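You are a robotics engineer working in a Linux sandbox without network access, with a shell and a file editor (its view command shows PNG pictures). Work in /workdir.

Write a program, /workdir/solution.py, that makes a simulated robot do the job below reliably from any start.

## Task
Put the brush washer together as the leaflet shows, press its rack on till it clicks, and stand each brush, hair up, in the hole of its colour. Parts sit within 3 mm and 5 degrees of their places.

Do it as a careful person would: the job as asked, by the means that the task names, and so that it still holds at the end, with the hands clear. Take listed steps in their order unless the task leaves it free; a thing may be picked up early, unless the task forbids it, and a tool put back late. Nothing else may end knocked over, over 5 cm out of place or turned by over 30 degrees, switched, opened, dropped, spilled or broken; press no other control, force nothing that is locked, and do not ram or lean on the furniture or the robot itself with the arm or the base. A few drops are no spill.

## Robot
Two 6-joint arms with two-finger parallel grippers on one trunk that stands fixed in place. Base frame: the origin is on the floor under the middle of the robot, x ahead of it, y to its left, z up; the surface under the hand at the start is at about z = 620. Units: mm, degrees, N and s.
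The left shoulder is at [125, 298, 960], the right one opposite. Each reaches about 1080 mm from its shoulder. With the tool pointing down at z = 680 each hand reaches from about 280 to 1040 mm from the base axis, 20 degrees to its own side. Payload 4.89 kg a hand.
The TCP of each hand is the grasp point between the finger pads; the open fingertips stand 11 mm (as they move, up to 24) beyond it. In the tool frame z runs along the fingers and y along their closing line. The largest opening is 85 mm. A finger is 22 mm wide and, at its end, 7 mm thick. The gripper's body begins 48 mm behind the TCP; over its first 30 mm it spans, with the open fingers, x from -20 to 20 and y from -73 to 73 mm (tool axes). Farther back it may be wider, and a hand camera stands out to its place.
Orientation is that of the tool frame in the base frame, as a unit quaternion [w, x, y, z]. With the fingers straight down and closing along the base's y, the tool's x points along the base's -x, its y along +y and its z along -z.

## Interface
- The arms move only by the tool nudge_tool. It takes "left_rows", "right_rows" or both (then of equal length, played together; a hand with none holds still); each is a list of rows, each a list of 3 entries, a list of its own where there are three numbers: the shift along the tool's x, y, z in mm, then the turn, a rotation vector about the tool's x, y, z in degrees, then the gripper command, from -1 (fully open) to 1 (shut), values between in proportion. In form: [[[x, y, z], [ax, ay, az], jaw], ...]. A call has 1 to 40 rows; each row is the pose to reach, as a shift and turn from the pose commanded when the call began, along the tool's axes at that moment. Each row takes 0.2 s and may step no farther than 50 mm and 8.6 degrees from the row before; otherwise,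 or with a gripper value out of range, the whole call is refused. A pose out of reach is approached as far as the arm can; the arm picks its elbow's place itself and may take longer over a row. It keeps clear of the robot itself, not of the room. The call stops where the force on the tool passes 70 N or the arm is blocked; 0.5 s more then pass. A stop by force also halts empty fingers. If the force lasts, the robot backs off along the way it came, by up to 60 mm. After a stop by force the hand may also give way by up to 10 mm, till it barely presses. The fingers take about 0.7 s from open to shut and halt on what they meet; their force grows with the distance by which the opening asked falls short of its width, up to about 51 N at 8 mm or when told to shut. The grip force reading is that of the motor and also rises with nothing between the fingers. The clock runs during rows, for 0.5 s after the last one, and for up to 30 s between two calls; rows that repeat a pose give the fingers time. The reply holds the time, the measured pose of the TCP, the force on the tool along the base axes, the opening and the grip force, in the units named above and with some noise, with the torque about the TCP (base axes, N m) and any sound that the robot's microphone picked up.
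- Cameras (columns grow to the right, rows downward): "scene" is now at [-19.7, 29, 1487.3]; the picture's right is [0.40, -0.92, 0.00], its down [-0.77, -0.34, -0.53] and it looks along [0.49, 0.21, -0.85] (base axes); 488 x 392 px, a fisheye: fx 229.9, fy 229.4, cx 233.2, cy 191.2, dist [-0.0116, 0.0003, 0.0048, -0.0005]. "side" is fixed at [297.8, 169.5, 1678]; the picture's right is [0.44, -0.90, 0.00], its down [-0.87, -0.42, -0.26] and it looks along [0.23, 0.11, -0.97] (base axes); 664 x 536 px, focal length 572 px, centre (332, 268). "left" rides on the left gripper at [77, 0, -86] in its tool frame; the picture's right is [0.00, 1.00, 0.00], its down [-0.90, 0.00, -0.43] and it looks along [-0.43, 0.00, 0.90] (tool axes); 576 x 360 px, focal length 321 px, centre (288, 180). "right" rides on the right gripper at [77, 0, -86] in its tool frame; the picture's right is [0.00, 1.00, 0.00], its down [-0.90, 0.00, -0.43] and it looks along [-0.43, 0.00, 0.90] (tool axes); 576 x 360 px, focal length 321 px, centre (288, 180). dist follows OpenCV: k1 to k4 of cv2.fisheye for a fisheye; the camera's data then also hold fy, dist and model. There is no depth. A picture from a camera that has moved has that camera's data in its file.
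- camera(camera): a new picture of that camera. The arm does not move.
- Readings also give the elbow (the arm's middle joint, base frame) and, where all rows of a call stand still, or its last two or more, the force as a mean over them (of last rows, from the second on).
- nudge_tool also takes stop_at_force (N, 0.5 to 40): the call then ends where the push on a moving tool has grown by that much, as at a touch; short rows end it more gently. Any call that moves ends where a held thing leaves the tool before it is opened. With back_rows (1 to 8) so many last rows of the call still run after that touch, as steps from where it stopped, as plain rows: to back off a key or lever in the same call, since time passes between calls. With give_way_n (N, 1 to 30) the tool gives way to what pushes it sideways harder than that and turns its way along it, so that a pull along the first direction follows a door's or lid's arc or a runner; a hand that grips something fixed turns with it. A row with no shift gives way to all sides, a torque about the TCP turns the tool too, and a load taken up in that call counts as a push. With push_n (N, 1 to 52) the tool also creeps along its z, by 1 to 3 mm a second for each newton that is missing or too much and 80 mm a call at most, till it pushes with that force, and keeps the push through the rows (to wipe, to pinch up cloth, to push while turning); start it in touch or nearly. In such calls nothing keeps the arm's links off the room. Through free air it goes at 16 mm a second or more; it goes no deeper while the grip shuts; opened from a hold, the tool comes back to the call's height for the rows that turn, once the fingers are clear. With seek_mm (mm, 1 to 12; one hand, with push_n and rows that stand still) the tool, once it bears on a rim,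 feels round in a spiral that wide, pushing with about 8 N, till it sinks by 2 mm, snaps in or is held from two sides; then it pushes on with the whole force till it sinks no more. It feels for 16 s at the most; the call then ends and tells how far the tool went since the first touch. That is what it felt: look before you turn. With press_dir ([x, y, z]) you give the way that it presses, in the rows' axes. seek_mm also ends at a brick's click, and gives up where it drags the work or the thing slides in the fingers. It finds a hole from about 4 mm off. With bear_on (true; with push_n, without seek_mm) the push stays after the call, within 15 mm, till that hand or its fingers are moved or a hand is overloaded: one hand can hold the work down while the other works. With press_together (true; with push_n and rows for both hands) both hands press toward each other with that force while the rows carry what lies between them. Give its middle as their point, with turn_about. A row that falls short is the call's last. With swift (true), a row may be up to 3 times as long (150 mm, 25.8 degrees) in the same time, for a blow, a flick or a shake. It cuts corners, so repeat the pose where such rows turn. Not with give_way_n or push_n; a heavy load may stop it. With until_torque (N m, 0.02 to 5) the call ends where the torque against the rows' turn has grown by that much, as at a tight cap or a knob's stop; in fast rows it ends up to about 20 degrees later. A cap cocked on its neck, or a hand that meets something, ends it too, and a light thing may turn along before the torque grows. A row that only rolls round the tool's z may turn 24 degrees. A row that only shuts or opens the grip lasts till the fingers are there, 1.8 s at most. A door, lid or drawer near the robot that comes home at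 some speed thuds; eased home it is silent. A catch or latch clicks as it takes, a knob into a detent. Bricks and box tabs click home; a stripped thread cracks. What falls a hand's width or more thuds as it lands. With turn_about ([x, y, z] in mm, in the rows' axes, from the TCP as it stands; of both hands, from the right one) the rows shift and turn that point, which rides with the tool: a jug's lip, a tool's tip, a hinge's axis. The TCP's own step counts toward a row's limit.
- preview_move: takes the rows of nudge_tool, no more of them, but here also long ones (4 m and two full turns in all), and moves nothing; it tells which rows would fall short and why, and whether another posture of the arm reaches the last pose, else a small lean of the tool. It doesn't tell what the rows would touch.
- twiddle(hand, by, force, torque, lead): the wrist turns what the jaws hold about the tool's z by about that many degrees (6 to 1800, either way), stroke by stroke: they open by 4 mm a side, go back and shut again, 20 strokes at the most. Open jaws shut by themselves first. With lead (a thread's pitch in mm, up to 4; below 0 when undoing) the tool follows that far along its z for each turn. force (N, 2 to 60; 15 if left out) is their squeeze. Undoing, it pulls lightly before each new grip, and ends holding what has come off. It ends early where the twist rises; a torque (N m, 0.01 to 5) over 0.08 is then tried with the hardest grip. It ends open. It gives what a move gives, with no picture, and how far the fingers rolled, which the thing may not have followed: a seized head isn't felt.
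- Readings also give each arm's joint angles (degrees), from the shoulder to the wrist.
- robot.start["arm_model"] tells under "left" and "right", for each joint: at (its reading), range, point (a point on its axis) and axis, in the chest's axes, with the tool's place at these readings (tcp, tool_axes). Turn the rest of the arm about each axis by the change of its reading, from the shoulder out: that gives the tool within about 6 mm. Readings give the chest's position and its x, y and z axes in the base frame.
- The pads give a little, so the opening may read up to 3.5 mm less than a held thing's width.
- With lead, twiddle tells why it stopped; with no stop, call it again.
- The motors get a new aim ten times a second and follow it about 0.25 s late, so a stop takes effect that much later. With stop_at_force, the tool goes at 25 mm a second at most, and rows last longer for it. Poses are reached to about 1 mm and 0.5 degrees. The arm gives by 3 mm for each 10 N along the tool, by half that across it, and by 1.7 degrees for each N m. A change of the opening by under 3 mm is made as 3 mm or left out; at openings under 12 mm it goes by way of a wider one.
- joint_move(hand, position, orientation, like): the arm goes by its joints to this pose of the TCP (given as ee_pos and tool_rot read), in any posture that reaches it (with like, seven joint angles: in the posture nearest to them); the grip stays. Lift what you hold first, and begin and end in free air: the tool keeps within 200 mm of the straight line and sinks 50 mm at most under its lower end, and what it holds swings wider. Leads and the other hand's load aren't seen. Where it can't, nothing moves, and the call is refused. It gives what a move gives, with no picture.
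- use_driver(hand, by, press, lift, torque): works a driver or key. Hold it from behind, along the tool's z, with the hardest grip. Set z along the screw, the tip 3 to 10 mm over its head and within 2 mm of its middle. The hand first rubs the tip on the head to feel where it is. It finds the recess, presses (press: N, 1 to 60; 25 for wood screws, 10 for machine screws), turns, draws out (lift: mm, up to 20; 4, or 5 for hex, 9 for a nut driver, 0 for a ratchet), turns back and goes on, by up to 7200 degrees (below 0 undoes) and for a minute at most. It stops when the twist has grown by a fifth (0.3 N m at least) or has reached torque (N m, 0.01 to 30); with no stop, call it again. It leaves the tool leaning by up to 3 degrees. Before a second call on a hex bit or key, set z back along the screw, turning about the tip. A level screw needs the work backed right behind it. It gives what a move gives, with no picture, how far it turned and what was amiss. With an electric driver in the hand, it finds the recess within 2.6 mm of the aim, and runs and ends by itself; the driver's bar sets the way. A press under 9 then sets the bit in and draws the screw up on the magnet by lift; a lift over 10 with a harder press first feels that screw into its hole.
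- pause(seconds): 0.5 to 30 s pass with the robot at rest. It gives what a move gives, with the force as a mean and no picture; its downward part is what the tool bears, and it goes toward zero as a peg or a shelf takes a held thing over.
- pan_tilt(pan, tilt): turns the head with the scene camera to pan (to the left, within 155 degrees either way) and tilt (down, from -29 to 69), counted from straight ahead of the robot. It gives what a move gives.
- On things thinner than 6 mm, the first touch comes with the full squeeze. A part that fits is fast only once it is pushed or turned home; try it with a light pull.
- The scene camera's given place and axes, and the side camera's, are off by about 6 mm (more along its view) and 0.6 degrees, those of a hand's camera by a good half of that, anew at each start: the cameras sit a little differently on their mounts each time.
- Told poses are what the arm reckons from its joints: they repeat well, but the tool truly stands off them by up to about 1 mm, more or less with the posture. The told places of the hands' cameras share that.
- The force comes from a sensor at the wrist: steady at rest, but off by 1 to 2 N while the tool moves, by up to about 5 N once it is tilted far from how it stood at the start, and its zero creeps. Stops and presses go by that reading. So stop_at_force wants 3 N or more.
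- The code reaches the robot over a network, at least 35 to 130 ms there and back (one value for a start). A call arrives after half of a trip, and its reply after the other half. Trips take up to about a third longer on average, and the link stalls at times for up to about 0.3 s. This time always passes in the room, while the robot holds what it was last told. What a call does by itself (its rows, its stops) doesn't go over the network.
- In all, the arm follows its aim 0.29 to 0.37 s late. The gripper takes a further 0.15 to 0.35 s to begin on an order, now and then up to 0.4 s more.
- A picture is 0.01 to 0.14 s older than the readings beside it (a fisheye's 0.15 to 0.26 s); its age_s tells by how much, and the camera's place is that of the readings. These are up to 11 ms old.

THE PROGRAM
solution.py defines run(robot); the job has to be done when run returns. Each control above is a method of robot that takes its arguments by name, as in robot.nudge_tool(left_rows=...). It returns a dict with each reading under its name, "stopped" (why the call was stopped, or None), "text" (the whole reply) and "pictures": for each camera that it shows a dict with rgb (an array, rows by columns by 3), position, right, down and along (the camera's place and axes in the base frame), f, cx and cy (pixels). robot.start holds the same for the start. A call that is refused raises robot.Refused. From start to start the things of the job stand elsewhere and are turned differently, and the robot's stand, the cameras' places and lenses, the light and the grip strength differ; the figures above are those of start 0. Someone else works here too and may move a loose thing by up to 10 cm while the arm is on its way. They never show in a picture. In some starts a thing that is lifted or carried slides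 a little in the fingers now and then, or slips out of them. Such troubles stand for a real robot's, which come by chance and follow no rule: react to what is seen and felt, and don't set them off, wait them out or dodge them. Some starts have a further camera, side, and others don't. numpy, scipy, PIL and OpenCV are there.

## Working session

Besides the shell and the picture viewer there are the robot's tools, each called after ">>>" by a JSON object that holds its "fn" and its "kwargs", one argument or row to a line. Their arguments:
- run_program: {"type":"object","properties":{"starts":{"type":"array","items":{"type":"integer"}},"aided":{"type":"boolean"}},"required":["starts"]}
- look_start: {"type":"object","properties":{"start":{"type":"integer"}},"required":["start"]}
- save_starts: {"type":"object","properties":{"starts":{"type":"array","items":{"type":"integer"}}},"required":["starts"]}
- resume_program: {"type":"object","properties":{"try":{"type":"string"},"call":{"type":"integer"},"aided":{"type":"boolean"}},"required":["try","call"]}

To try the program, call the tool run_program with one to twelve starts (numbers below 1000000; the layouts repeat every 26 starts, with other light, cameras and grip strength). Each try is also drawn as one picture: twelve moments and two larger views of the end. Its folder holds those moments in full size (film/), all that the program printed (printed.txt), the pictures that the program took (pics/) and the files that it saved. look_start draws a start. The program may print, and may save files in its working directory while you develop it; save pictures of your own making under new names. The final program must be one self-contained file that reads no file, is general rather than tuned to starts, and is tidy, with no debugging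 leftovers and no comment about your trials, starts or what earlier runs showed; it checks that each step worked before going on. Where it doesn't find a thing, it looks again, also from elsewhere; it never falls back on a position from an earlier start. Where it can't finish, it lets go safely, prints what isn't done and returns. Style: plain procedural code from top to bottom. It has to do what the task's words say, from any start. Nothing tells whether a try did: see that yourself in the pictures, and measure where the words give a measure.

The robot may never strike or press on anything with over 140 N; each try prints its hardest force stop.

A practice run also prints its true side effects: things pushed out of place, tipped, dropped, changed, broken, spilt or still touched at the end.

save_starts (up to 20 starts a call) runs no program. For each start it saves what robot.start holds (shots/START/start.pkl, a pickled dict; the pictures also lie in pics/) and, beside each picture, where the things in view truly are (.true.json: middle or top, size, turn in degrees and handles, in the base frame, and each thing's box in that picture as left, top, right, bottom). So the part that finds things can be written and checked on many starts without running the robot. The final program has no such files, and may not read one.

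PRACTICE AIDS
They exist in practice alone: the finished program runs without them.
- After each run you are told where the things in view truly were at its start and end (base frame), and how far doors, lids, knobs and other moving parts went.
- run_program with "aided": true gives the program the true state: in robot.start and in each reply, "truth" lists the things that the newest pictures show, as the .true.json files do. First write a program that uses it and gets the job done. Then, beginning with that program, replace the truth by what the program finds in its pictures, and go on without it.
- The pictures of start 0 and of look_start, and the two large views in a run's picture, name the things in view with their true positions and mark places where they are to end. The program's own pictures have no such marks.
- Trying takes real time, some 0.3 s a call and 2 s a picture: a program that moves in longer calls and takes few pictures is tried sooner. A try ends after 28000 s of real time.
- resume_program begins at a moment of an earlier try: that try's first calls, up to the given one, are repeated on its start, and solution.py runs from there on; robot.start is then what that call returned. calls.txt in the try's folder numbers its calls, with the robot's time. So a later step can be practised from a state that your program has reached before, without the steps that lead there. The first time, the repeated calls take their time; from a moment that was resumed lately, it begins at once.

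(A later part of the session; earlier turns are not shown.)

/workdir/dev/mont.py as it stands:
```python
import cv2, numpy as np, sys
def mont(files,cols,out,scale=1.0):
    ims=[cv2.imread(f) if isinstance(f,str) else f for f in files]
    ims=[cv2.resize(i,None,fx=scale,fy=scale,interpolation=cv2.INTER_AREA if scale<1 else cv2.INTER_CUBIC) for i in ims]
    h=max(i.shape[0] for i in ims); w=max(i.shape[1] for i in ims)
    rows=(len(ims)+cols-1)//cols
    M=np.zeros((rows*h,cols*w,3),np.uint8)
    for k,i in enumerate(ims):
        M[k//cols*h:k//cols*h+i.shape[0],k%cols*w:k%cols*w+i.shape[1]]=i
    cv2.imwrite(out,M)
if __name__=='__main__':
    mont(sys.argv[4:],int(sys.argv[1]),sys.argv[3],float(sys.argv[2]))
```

View /workdir/pics/m1.png

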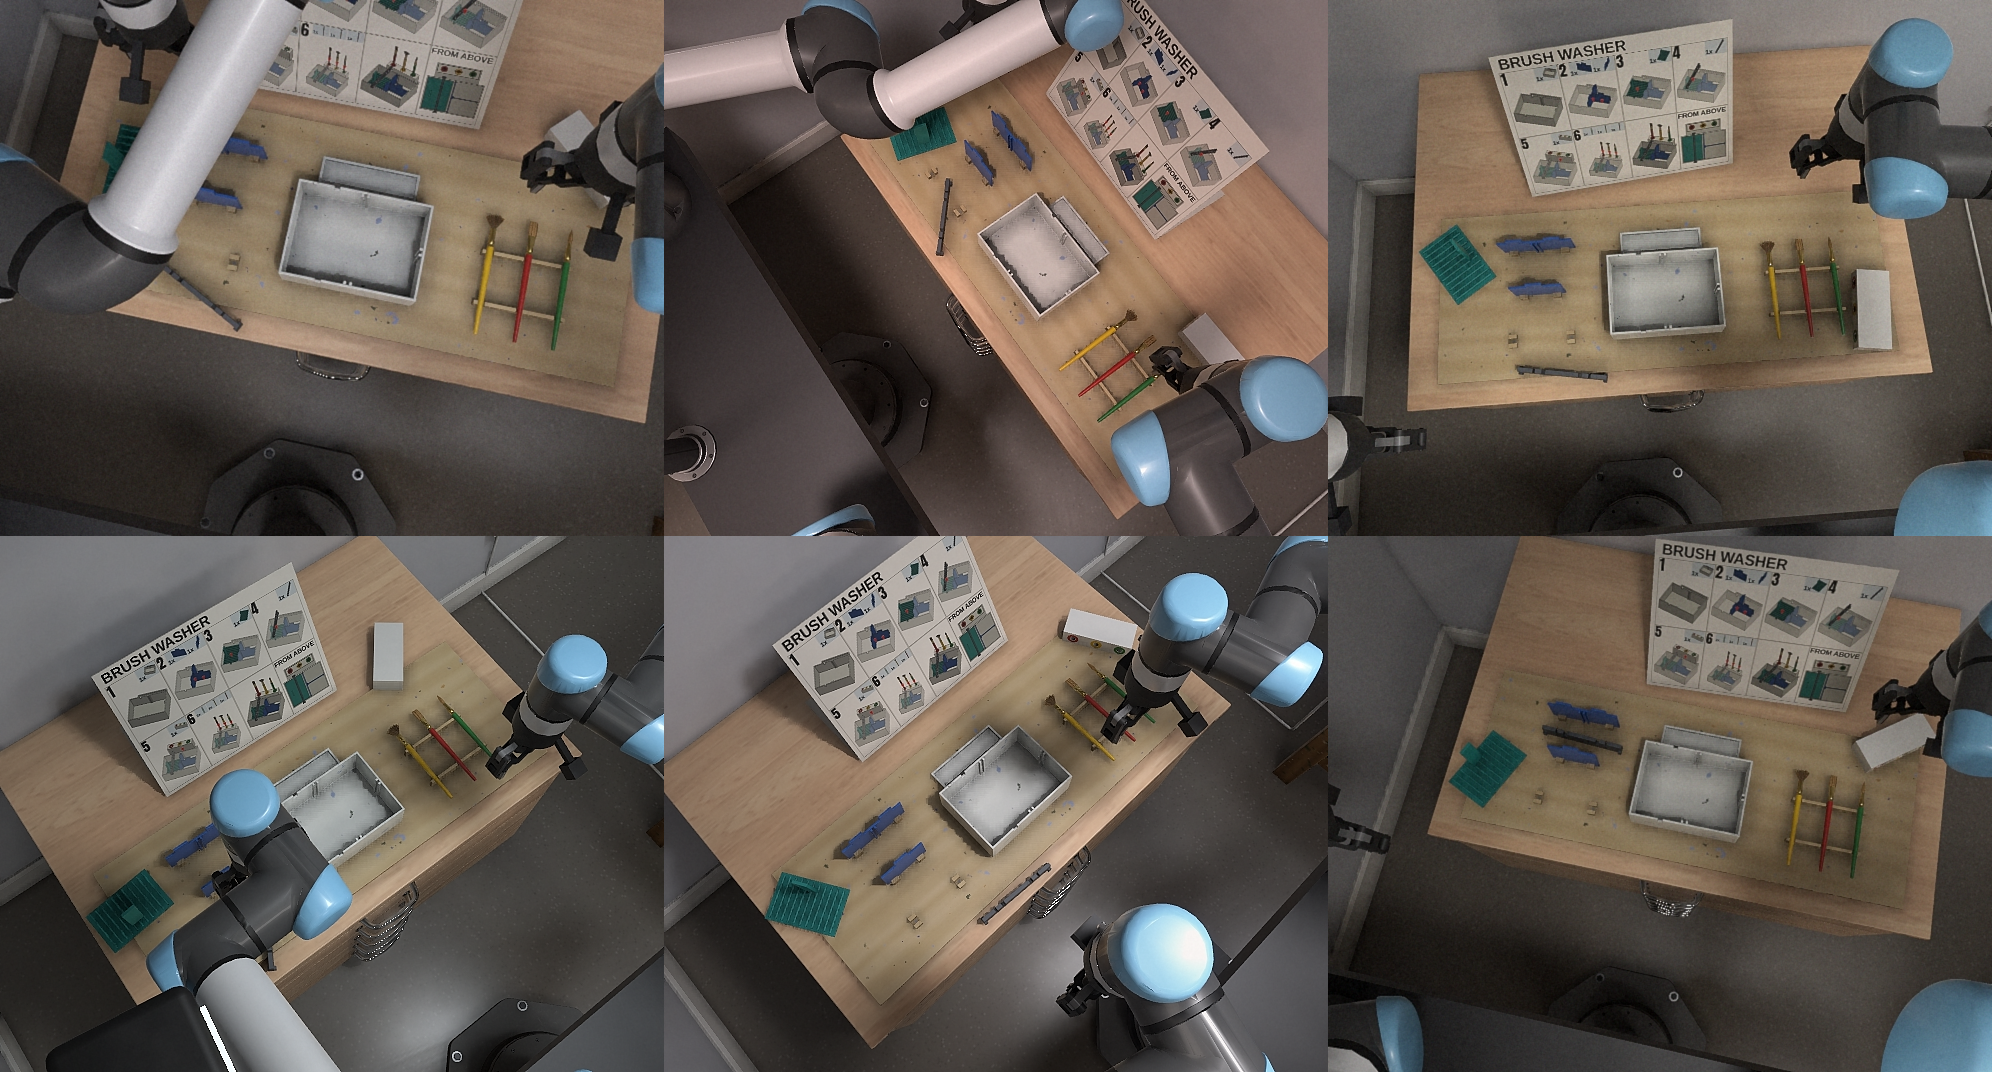

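View /workdir/pics/m2.png

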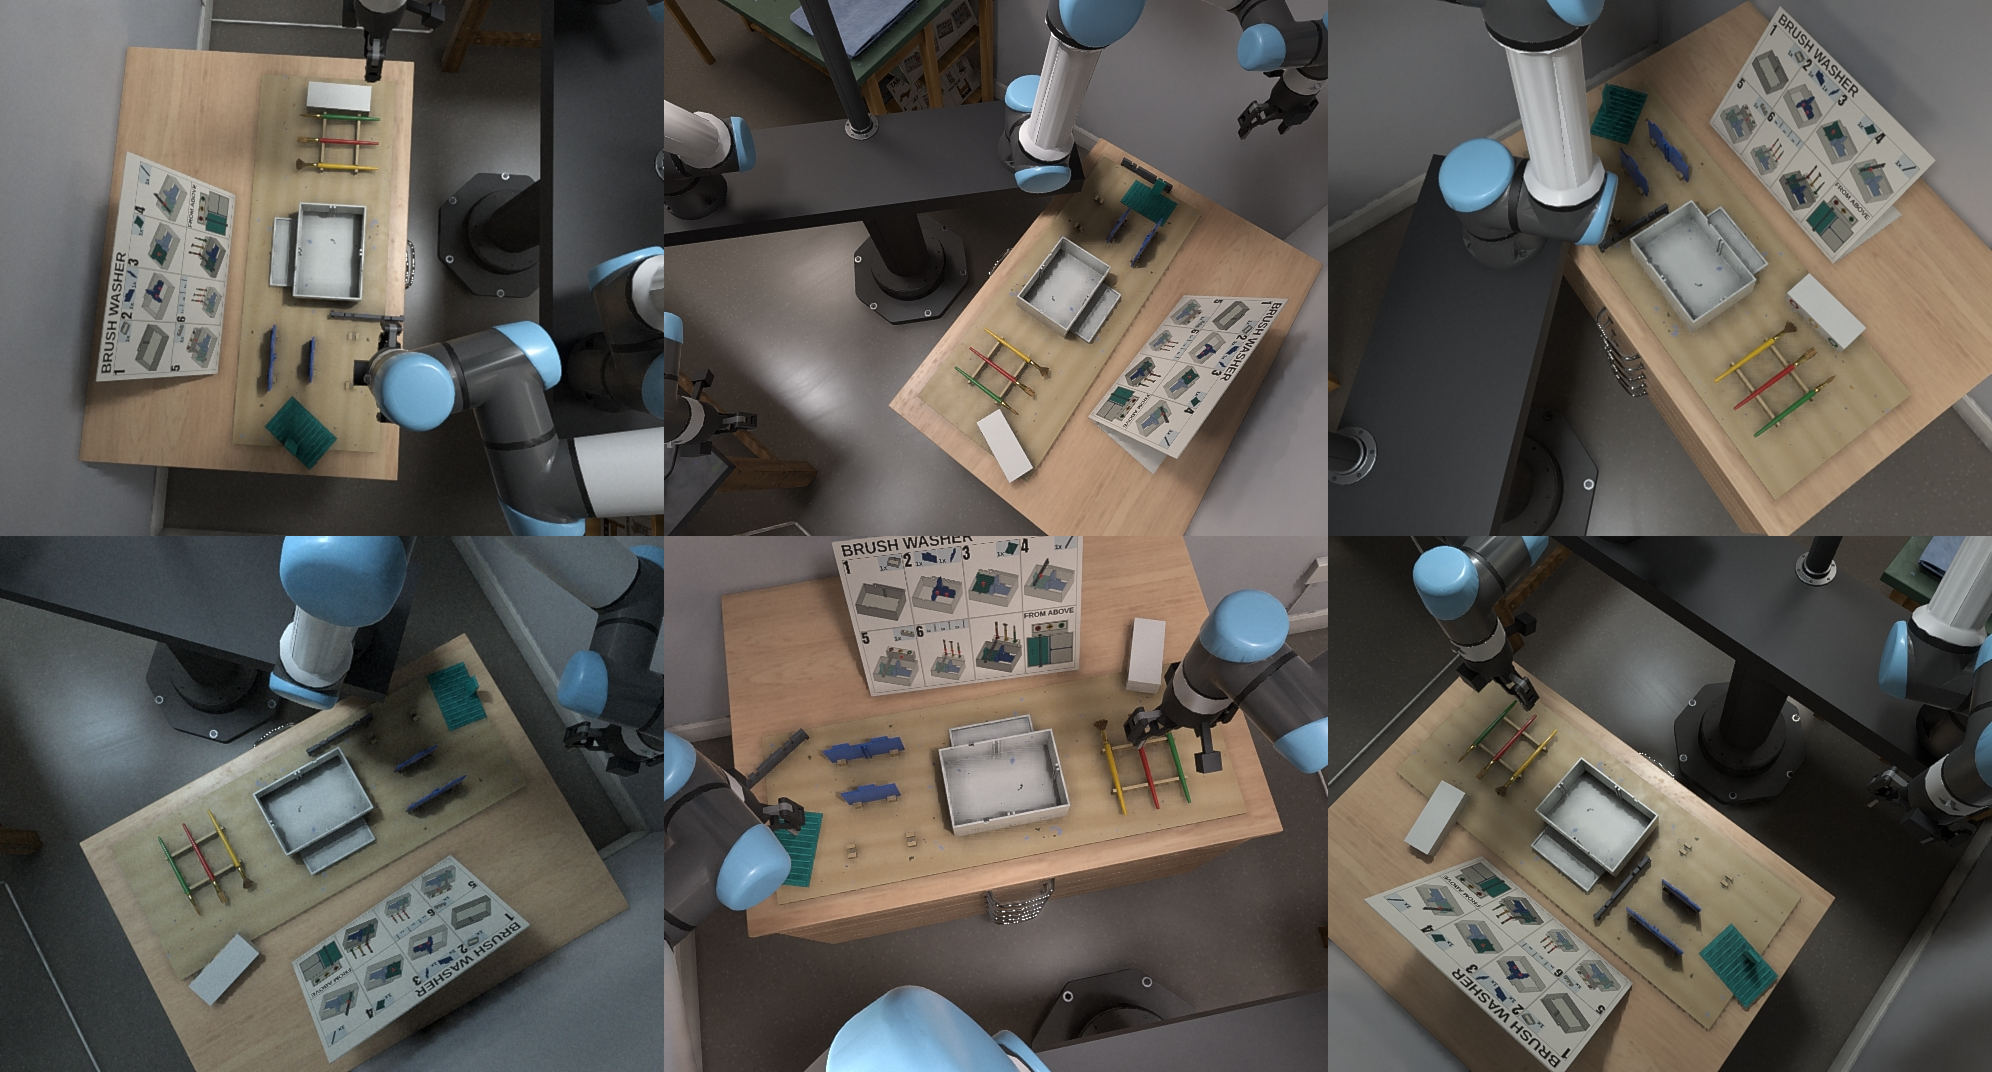

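```bash
cd /workdir; cat > dev/xlib.py <<'E'
import numpy as np, cv2, pickle
from scipy.spatial.transform import Rotation as Rot
S={}
def note(r):
    S['r']=r
    return r
def pose(h):
    r=S['r']; w,x,y,z=r[h+'_tool_rot']
    return np.array(r[h+'_ee_pos'],float), Rot.from_quat([x,y,z,w]).as_matrix()
def rows_to(h,p,R,jaw,step=45,ang=8):
    p0,R0=pose(h)
    d=R0.T@(np.array(p,float)-p0); rv=np.degrees(Rot.from_matrix(R0.T@R).as_rotvec())
    n=int(max(1,np.ceil(max(np.linalg.norm(d)/step,np.linalg.norm(rv)/ang))))
    return [[list(d*k/n),list(rv*k/n),jaw] for k in range(1,n+1)]
def go(h,p,R,jaw=-1,step=45,ang=8,**kw):
    rows=rows_to(h,p,R,jaw,step,ang)
    while len(rows)>39:
        note(S['robot'].nudge_tool(**{h+'_rows':rows[:39]},**kw)); rows=rows_to(h,p,R,jaw,step,ang)
    r=note(S['robot'].nudge_tool(**{h+'_rows':rows+rows[-1:]},**kw))
    q,Q=pose(h)
    print('go',h,np.round(p,1),'err',np.round(q-p,1),round(np.degrees(Rot.from_matrix(Q.T@R).magnitude()),2),r['stopped'],r[h+'_joint angles'],list(r['pictures']))
    return r
def rz(a): return Rot.from_euler('z',a,degrees=True).as_matrix()
def ry(a): return Rot.from_euler('y',a,degrees=True).as_matrix()
def rx(a): return Rot.from_euler('x',a,degrees=True).as_matrix()
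DOWN=np.array([[-1,0,0],[0,1,0],[0,0,-1.]])
CAMP=np.array([77,0,-86.]); CAMA=np.array([-0.4293,0,0.9032])
def view(h,target,dist,yaw,elev,jaw=-1,name=None):
    # camera looks toward heading yaw, elev degrees below level
    R=rz(yaw)@ry(elev-64.58)@DOWN
    c=np.array(target,float)-dist*(R@CAMA)
    go(h,c-R@CAMP,R,jaw)
    return snap(h,name)
def snap(h,name=None):
    r=S['robot'].camera(camera=h)
    pic=r['pictures'][h]
    if name:
        cv2.imwrite(name+'.png',pic['rgb'][:,:,::-1]); pickle.dump({'pic':pic,'r':{k:v for k,v in S['r'].items() if k!='pictures'}},open(name+'.pkl','wb'))
    return pic
E
cat dev/xlib.py > solution.py; cat >> solution.py <<'E'
def run(robot):
    S['robot']=robot; note(robot.start)
    T={t['name']:t for t in robot.start['truth']}
    print(T.keys())
    r=view('right',[640,200,650],330,0,75,name='basin_a')
    print(r.keys()); print(S['r']['text']); print(S['r'].keys())
    c=robot.camera(camera='right'); print(c['text'],c.keys())
    for i,(y,z) in enumerate([(230,700),(60,700),(230,800),(60,800)]):
        view('right',[930+(z-750)*0.4,y+60,z],230,0,35,name=f'leaf{i}')
    go('right',[600,100,900],DOWN)
    view('right',[650,200,660],240,0,90,name='basin_b')
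    view('right',[710,200,660],220,0,55,name='basin_c')
    view('right',[640,280,660],220,70,55,name='basin_d')
    go('right',[600,100,900],DOWN)
    view('right',[640,120,660],220,-80,60,name='basin_e')
    view('right',[740,200,640],200,0,100,name='basin_f')
    view('right',[580,200,660],220,0,115,name='basin_g')
    view('right',[605,-71,650],230,0,85,name='brush_a')
    view('right',[808,-92,646],200,0,80,name='rack_a')
    view('right',[808,-92,646],220,100,50,name='rack_b')
    go('right',[750,-100,850],DOWN)
    view('right',[808,-92,646],220,-78,50,name='rack_c')
    go('right',[600,-200,900],DOWN)
    view('left',[718,440,680],200,0,55,name='long_a')
    view('left',[633,440,680],200,0,55,name='short_a')
    view('left',[680,440,680],200,0,90,name='div_top')
    view('left',[497,377,644],180,0,60,name='comb_a')
    view('left',[497,377,644],180,0,90,name='comb_b')
    view('left',[646,608,660],200,0,90,name='scrub_a')
    view('left',[646,608,660],200,0,55,name='scrub_b')
    view('left',[646,608,660],200,95,50,name='scrub_c')
E
```

```text
(no output)
```

>>> {"fn": "run_program", "kwargs": {
  "starts": [0],
  "aided": true
}}

```text
start 0: the program ran to its end; ended at 59 s after 51 calls; force stops 0; side effects: none; picture: runs/004_start0/film.png
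truly, at the start (base frame, mm): long divider middle [718.0, 440.0, 672.0], turned 180.0 degrees; short divider middle [633.0, 440.0, 672.0], turned -90.0 degrees; scrub plate middle [646.0, 608.0, 670.0], turned -171.0 degrees; wiper comb middle [497.0, 377.0, 644.0], turned 179.0 degrees; flat wash brush middle [605.0, -71.0, 649.0], turned -90.0 degrees; stippling brush middle [605.0, -9.0, 649.0], turned -90.0 degrees; pointed brush middle [605.0, -131.0, 649.0], turned -90.0 degrees; brush rack middle [808.0, -92.0, 646.0], turned 12.0 degrees; brush basin middle [638.0, 200.0, 664.0], turned -90.0 degrees; washer parts board middle [638.0, 200.0, 635.0], turned -90.0 degrees
truly, at the end (base frame, mm): long divider middle [718.0, 440.0, 672.0], turned 180.0 degrees; short divider middle [633.0, 440.0, 672.0], turned -90.0 degrees; scrub plate middle [646.0, 608.0, 670.0], turned -171.0 degrees; wiper comb middle [497.0, 377.0, 644.0], turned 179.0 degrees; flat wash brush middle [605.0, -71.0, 649.0], turned -90.0 degrees; stippling brush middle [605.0, -9.0, 649.0], turned -90.0 degrees; pointed brush middle [605.0, -131.0, 649.0], turned -90.0 degrees; brush rack middle [808.0, -92.0, 646.0], turned 12.0 degrees; brush basin middle [638.0, 200.0, 664.0], turned -90.0 degrees; washer parts board middle [638.0, 200.0, 635.0], turned -90.0 degrees; brush washer leaflet middle [925.0, 284.0, 753.0], turned -93.0 degrees; top plan chest drawer middle [720.0, 200.0, 532.0], slid to 0.0 (shut 0.0, open 613.0)
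truly, parts that move: top plan chest drawer slides from 0 (shut) to 613 (open) mm: 0 at the start, 0 to 0 on the way, 0 at the end; second plan chest drawer slides from 0 (shut) to 613 (open) mm: 0 at the start, 0 to 0 on the way, 0 at the end; third plan chest drawer slides from 0 (shut) to 613 (open) mm: 0 at the start, 0 to 0 on the way, 0 at the end
85.4 -49.3] 0.42 None [34.5, 85.4, 0.0, 1.8, 112.6, 106.1, 30.7] []
go right [871.  120.  895.1] err [-1.   0.1 -0.5] 0.42 None [29.3, 66.8, 0.0, 33.0, 126.2, 104.3, 25.7] []
go right [600 100 900] err [0.3 0.5 0.5] 0.38 None [33.7, 39.9, 0.0, 71.7, 111.9, 90.1, 33.7] []
go right [682.6 200.  789.3] err [-16.6 -19.3  19.7] 4.91 None [32.6, 80.8, 0.0, 3.6, 67.0, 79.1, 30.9] []
go right [674.  200.  768.2] err [-0.7 -0.7  0.7] 0.46 None [38.0, 62.5, 0.0, 51.9, 122.0, 95.5, 37.4] []
go right [627.7 246.2 768.2] err [ 0.1  0.6 -1.1] 0.38 None [39.5, 62.0, 0.0, 53.4, 123.5, 85.4, -30.1] []
go right [600 100 900] err [ 0.3 -0.3  0.3] 0.26 None [33.6, 39.9, 0.0, 71.6, 111.6, 90.1, 33.8] []
go right [635.4 146.  771. ] err [-0.3  0.8  0.4] 0.42 None [36.2, 57.1, 0.0, 59.3, 114.3, 93.7, 116.1] []
go right [787.6 200.  722.3] err [-74.5 -26.4  23.1] 42.66 None [30.1, 86.2, 0.0, 2.4, 76.2, 77.7, 68.5] []
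go right [655.7 200.  745.3] err [ 54.  -26.2   0.4] 48.42 None [30.1, 86.7, 0.0, 1.4, 74.9, 77.0, 66.8] []
go right [627.1 -71.  771.7] err [-1.  -0.4  0. ] 0.25 None [17.7, 46.4, 0.0, 78.0, 104.9, 83.7, 16.6] []
go right [824.6 -92.  739.6] err [-0.  -0.4  0.1] 0.12 None [12.9, 71.8, 0.0, 32.0, 88.8, 86.7, 12.5] []
go right [ 815.9 -136.6  750.7] err [ 0. -0.  0.] 0.25 None [6.6, 56.5, 0.0, 65.6, 121.4, 75.4, -93.3] []
go right [ 750 -100  850] err [ 0.6 -0.3 -0.1] 0.5 None [14.8, 44.5, 0.0, 71.4, 115.5, 90.2, 14.9] []
go right [798.6 -47.7 750.7] err [0.1 1.3 0.1] 0.38 None [21.7, 62.8, 0.0, 52.2, 112.9, 104.2, 99.7] []
go right [ 600 -200  900] err [-0.6  0.   0.3] 0.23 None [9.0, 19.5, 0.0, 104.3, 123.8, 90.2, 8.9] []
go left [693.5 440.  771.8] err [-0.3  0.3  0.2] 0.06 None [-15.0, 35.0, 0.0, 108.1, 152.4, 87.5, -14.8] []
go left [608.5 440.  771.8] err [-0.   0.2  0.3] 0.29 None [-17.6, 27.8, 0.0, 122.7, 159.8, 87.0, -17.3] []
go left [712.6 440.  769.3] err [ 0.8 -0.7 -1. ] 0.26 None [-11.7, 49.5, 0.0, 72.4, 96.7, 94.9, -10.6] []
go left [490.6 377.  720.3] err [-1.   1.2  1.3] 0.36 None [-12.9, 27.8, 0.0, 138.6, 170.9, 89.3, -12.8] []
go left [529.6 377.  713.3] err [ 0.5 -0.9 -0.6] 0.54 None [-9.2, 36.7, 0.0, 109.9, 121.2, 93.7, -8.6] []
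go left [678.6 608.  749.3] err [-0.2  0.9  1. ] 0.21 None [-25.0, 49.4, 0.0, 76.1, 102.5, 100.5, -22.9] []
go left [621.5 608.  751.8] err [-0.5 -1.2 -0. ] 0.26 None [-33.7, 33.9, 0.0, 115.3, 157.3, 84.8, -33.1] []
go left [648.8 575.7 749.4] err [ 0.5  0.9 -0.2] 0.19 None [-22.0, 37.8, 0.0, 106.9, 149.2, 103.9, 72.4] []
```

```bash
cd /workdir; ls runs/004_start0 runs/004_start0/*/ | head -80; head -60 runs/004_start0/printed.txt | cut -c1-400; head -8 runs/004_start0/calls.txt
```

```text
runs/004_start0:
basin_a.pkl
basin_a.png
basin_b.pkl
basin_b.png
basin_c.pkl
basin_c.png
basin_d.pkl
basin_d.png
basin_e.pkl
basin_e.png
basin_f.pkl
basin_f.png
basin_g.pkl
basin_g.png
brush_a.pkl
brush_a.png
calls.txt
comb_a.pkl
comb_a.png
comb_b.pkl
comb_b.png
div_top.pkl
div_top.png
film
film.png
leaf0.pkl
leaf0.png
leaf1.pkl
leaf1.png
leaf2.pkl
leaf2.png
leaf3.pkl
leaf3.png
long_a.pkl
long_a.png
pics
printed.txt
rack_a.pkl
rack_a.png
rack_b.pkl
rack_b.png
rack_c.pkl
rack_c.png
scrub_a.pkl
scrub_a.png
scrub_b.pkl
scrub_b.png
scrub_c.pkl
scrub_c.png
short_a.pkl
short_a.png
solution.py

runs/004_start0/film/:
00_0s.png
01_5s.png
02_11s.png
03_17s.png
04_22s.png
05_27s.png
06_33s.png
07_39s.png
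08_45s.png
09_51s.png
10_59s.png
11_59s.png

runs/004_start0/pics/:
000_left.json
000_left.png
000_right.json
000_right.png
000_scene.json
000_scene.png
000_side.json
000_side.png
002_right.json
002_right.png
003_right.json
dict_keys(['long divider', 'short divider', 'scrub plate', 'wiper comb', 'flat wash brush', 'stippling brush', 'pointed brush', 'brush rack', 'brush basin', 'washer parts board'])
go right [614.8 200.  870.3] err [-0.7  0.2 -0.7] 0.21 None [37.1, 59.1, 0.0, 39.1, 89.7, 83.8, 36.7] []
dict_keys(['position', 'right', 'down', 'along', 'f', 'cx', 'cy', 'age_s', 'rgb'])
clock: 1.8
left_ee_pos: [515.6, 509.6, 927.0]
left_tool_rot: [0.0, 0.0, 1.0, 0.0]
left_wrist_force: [0.5, 0.1, 0.2]
left_moment: [-0.01, 0.07, 0.02]
left_width: 85.2
left_grip_force: 0.1
left_joint angles: [-27.9, 2.3, 0.0, 121.0, 123.3, 90.0, -27.9]
left_elbow: [79.1, 421.9, 1385.1]
right_ee_pos: [614.1, 200.2, 869.6]
right_tool_rot: [-0.092, 0.001, 0.996, -0.001]
right_wrist_force: [0.5, 0.5, 0.1]
right_moment: [-0.07, 0.06, 0.02]
right_width: 85.2
right_grip_force: 0.0
right_joint angles: [37.1, 59.1, 0.0, 39.1, 89.7, 83.8, 36.7]
right_elbow: [347.1, -193.9, 1178.0]
right joints allow a turn about the tool's z of: [130.0, -210.0]
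chest position: [0.1, 0.1, 959.9]
chest axes: [[1.0, 0.0001, 0.0], [-0.0001, 1.0, 0.0], [0.0, 0.0, 1.0]]
head pan, tilt: [23.6, 57.7]
dict_keys(['stopped', 'text', 'clock', 'left_ee_pos', 'left_tool_rot', 'left_wrist_force', 'left_moment', 'left_width', 'left_grip_force', 'left_joint angles', 'left_elbow', 'right_ee_pos', 'right_tool_rot', 'right_wrist_force', 'right_moment', 'right_width', 'right_grip_force', 'right_joint angles', 'right_elbow', "right joints allow a turn about the tool's z of", 'chest position', 'chest axes', 
taken dict_keys(['stopped', 'text', 'taken', 'truth', 'pictures'])
go right [831.  290.  795.1] err [-83.  -34.7  28.6] 14.99 None [38.7, 83.1, 0.0, 3.0, 97.7, 98.9, 37.9] []
go right [831.  120.  795.1] err [ 1.7  0.7 -0. ] 0.42 None [30.5, 66.9, 0.0, 48.0, 141.3, 104.3, 27.0] []
go right [871.  290.  895.1] err [-20.2 -85.4 -49.3] 0.42 None [34.5, 85.4, 0.0, 1.8, 112.6, 106.1, 30.7] []
go right [871.  120.  895.1] err [-1.   0.1 -0.5] 0.42 None [29.3, 66.8, 0.0, 33.0, 126.2, 104.3, 25.7] []
go right [600 100 900] err [0.3 0.5 0.5] 0.38 None [33.7, 39.9, 0.0, 71.7, 111.9, 90.1, 33.7] []
go right [682.6 200.  789.3] err [-16.6 -19.3  19.7] 4.91 None [32.6, 80.8, 0.0, 3.6, 67.0, 79.1, 30.9] []
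go right [674.  200.  768.2] err [-0.7 -0.7  0.7] 0.46 None [38.0, 62.5, 0.0, 51.9, 122.0, 95.5, 37.4] []
go right [627.7 246.2 768.2] err [ 0.1  0.6 -1.1] 0.38 None [39.5, 62.0, 0.0, 53.4, 123.5, 85.4, -30.1] []
go right [600 100 900] err [ 0.3 -0.3  0.3] 0.26 None [33.6, 39.9, 0.0, 71.6, 111.6, 90.1, 33.8] []
go right [635.4 146.  771. ] err [-0.3  0.8  0.4] 0.42 None [36.2, 57.1, 0.0, 59.3, 114.3, 93.7, 116.1] []
go right [787.6 200.  722.3] err [-74.5 -26.4  23.1] 42.66 None [30.1, 86.2, 0.0, 2.4, 76.2, 77.7, 68.5] []
go right [655.7 200.  745.3] err [ 54.  -26.2   0.4] 48.42 None [30.1, 86.7, 0.0, 1.4, 74.9, 77.0, 66.8] []
go right [627.1 -71.  771.7] err [-1.  -0.4  0. ] 0.25 None [17.7, 46.4, 0.0, 78.0, 104.9, 83.7, 16.6] []
go right [824.6 -92.  739.6] err [-0.  -0.4  0.1] 0.12 None [12.9, 71.8, 0.0, 32.0, 88.8, 86.7, 12.5] []
go right [ 815.9 -136.6  750.7] err [ 0. -0.  0.] 0.25 None [6.6, 56.5, 0.0, 65.6, 121.4, 75.4, -93.3] []
go right [ 750 -100  850] err [ 0.6 -0.3 -0.1] 0.5 None [14.8, 44.5, 0.0, 71.4, 115.5, 90.2, 14.9] []
go right [798.6 -47.7 750.7] err [0.1 1.3 0.1] 0.38 None [21.7, 62.8, 0.0, 52.2, 112.9, 104.2, 99.7] []
go right [ 600 -200  900] err [-0.6  0.   0.3] 0.23 None [9.0, 19.5, 0.0, 104.3, 123.8, 90.2, 8.9] []
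go left [693.5 440.  771.8] err [-0.3  0.3  0.2] 0.06 None [-15.0, 35.0, 0.0, 108.1, 152.4, 87.5, -14.8] []
go left [608.5 440.  771.8] err [-0.   0.2  0.3] 0.29 None [-17.6, 27.8, 0.0, 122.7, 159.8, 87.0, -17.3] []
go left [712.6 440.  769.3] err [ 0.8 -0.7 -1. ] 0.26 None [-11.7, 49.5, 0.0, 72.4, 96.7, 94.9, -10.6] []
go left [490.6 377.  720.3] err [-1.   1.2  1.3] 0.36 None [-12.9, 27.8, 0.0, 138.6, 170.9, 89.3, -12.8] []
go left [529.6 377.  713.3] err [ 0.5 -0.9 -0.6] 0.54 None [-9.2, 36.7, 0.0, 109.9, 121.2, 93.7, -8.6] []
go left [678.6 608.  749.3] err [-0.2  0.9  1. ] 0.21 None [-25.0, 49.4, 0.0, 76.1, 102.5, 100.5, -22.9] []
go left [621.5 608.  751.8] err [-0.5 -1.2 -0. ] 0.26 None [-33.7, 33.9, 0.0, 115.3, 157.3, 84.8, -33.1] []
go left [648.8 575.7 749.4] err [ 0.5  0.9 -0.2] 0.19 None [-22.0, 37.8, 0.0, 106.9, 149.2, 103.9, 72.4] []
1 1.8 s nudge_tool
2 1.9 s camera
3 1.9 s camera
4 3.4 s nudge_tool
5 3.4 s camera
6 5.2 s nudge_tool
7 5.3 s camera
8 6.9 s nudge_tool
```

```bash
cd /workdir; cat > dev/m180.py <<'E'
import sys, cv2
sys.path.insert(0,'/workdir/dev')
from mont import mont
mont([cv2.rotate(cv2.imread(f),cv2.ROTATE_180) for f in sys.argv[4:]],int(sys.argv[1]),sys.argv[3],float(sys.argv[2]))
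E
R=runs/004_start0; python3 dev/m180.py 2 1.7 pics/m1.png $R/leaf{0,1,2,3}.png;  python3 dev/m180.py 2 1.7 pics/m2.png $R/basin_{b,c,d,e}.png
```

```text
(no output)
```

View /workdir/pics/m1.png

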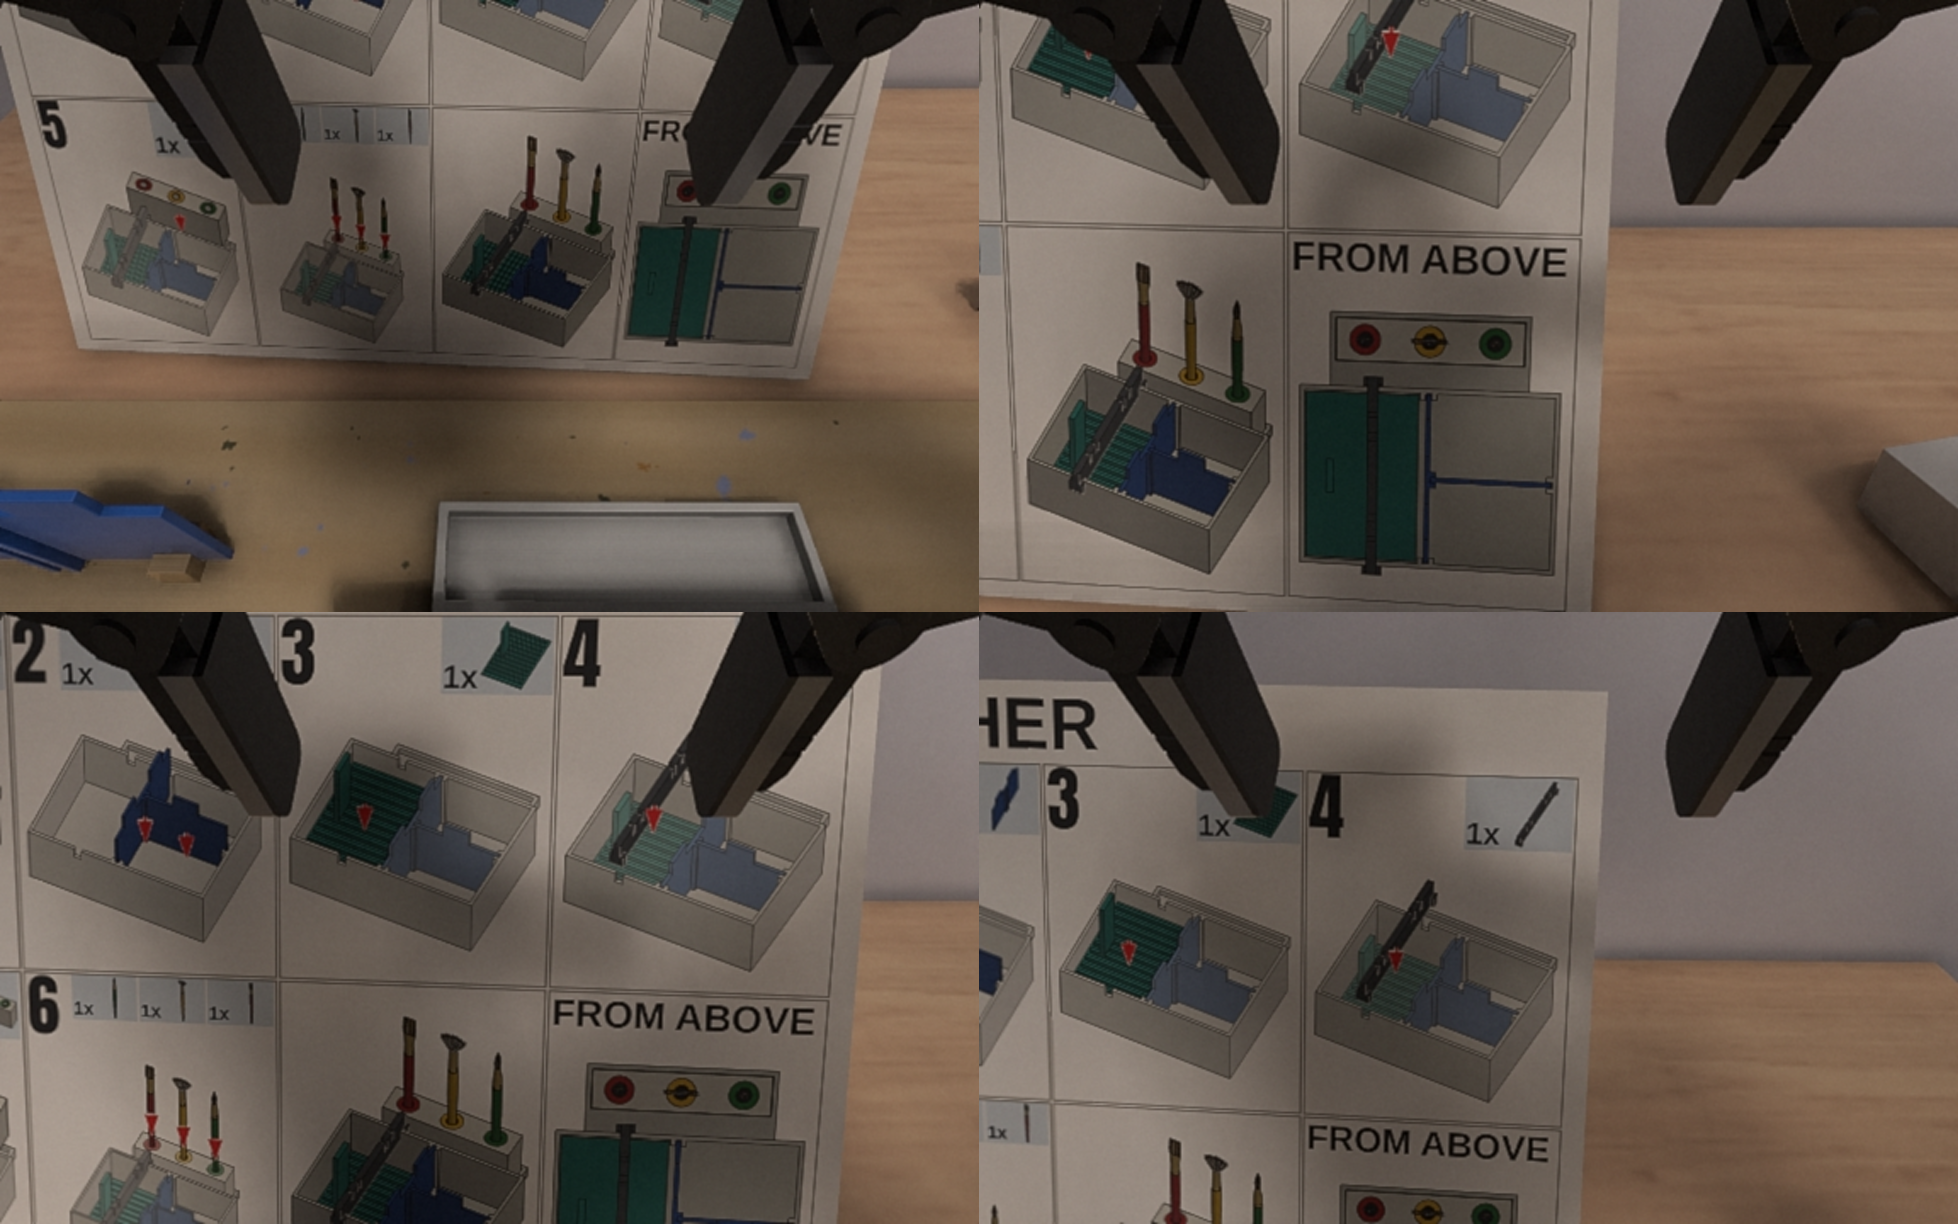

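View /workdir/pics/m2.png

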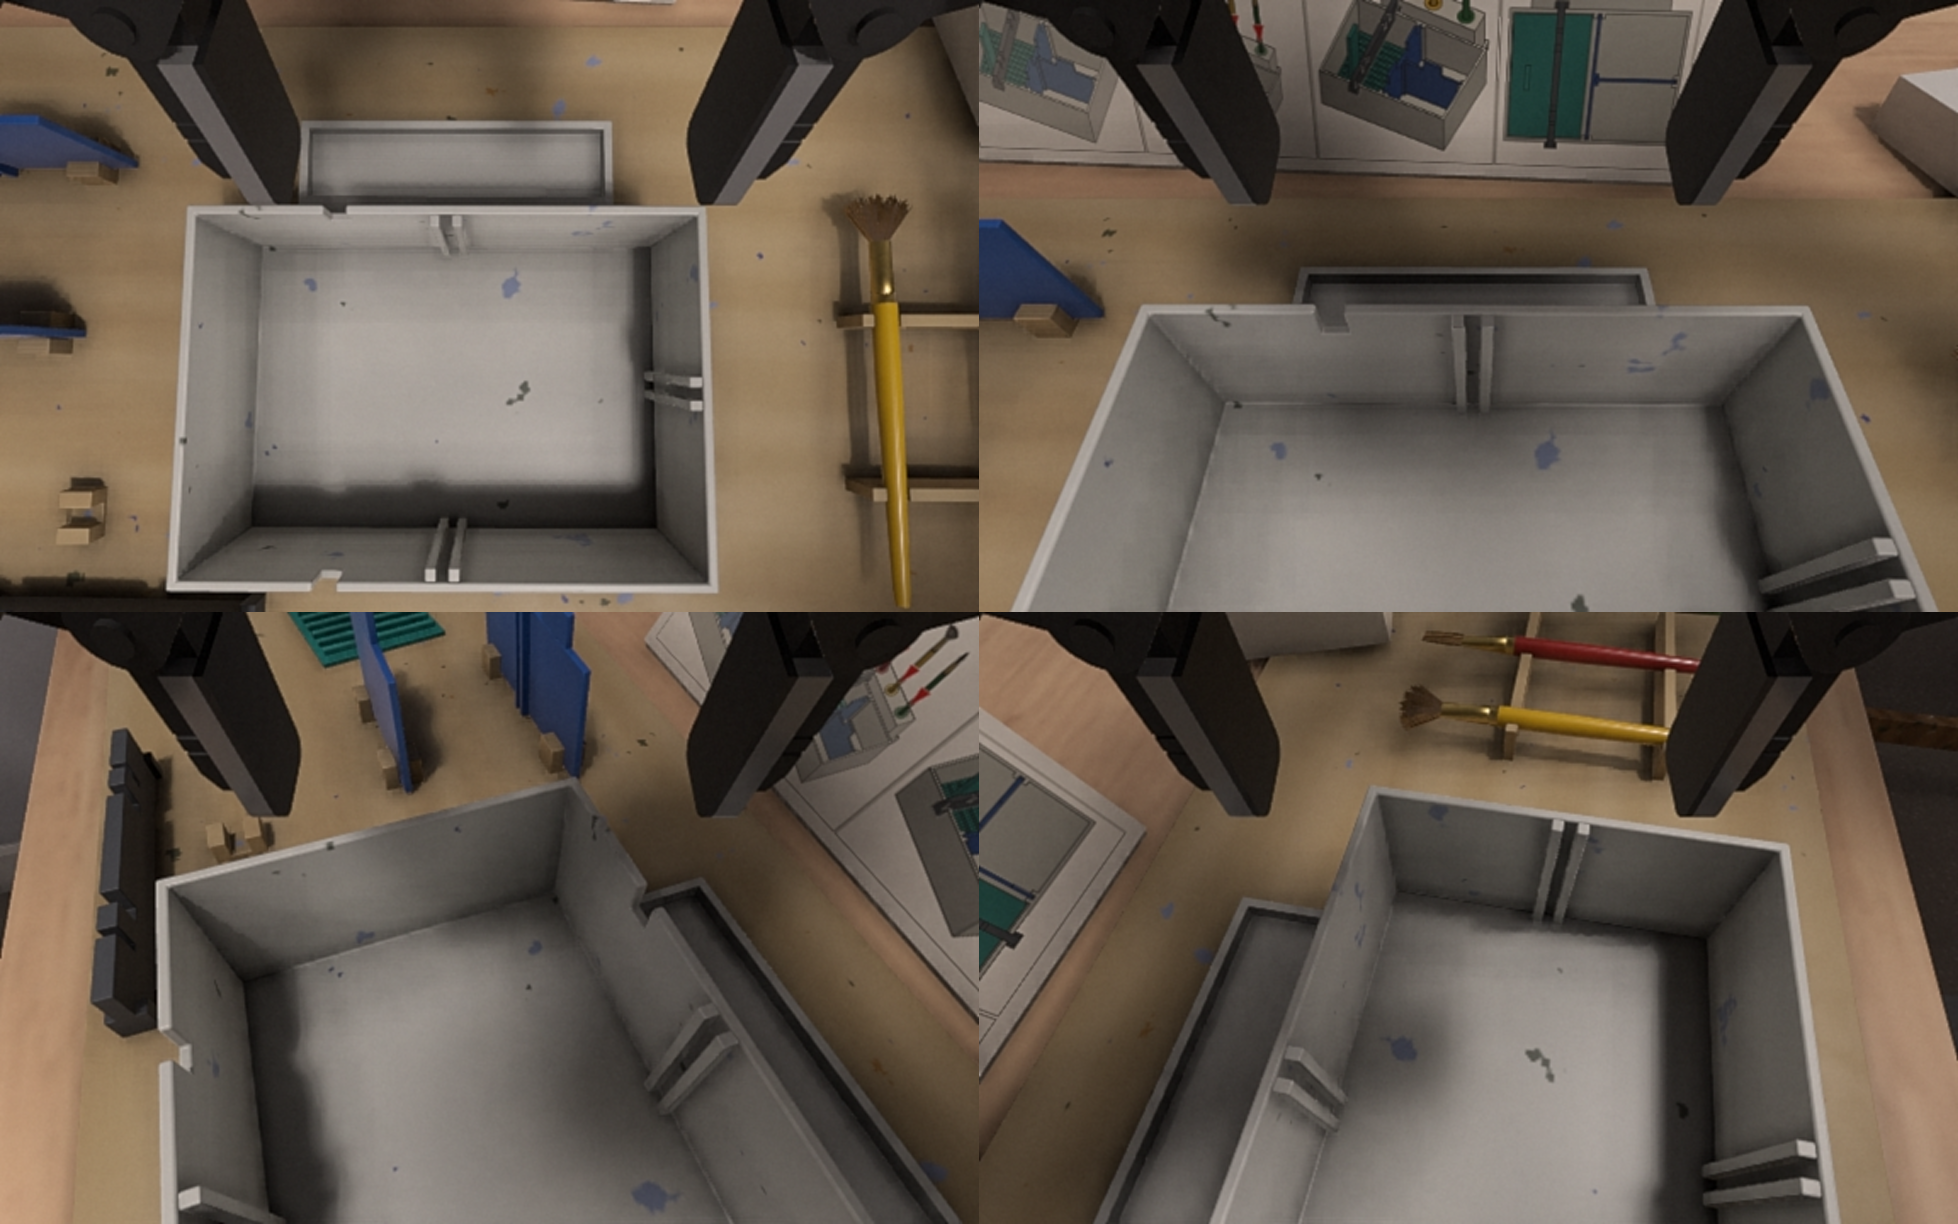

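```bash
cd /workdir; R=runs/004_start0; python3 dev/m180.py 2 1.7 pics/m1.png $R/{brush_a,rack_a,rack_b,rack_c}.png;  python3 dev/m180.py 2 1.7 pics/m2.png $R/{long_a,short_a,comb_a,comb_b}.png; python3 dev/m180.py 2 1.7 pics/m3.png $R/{div_top,scrub_a,scrub_b,scrub_c}.png
```

```text
(no output)
```

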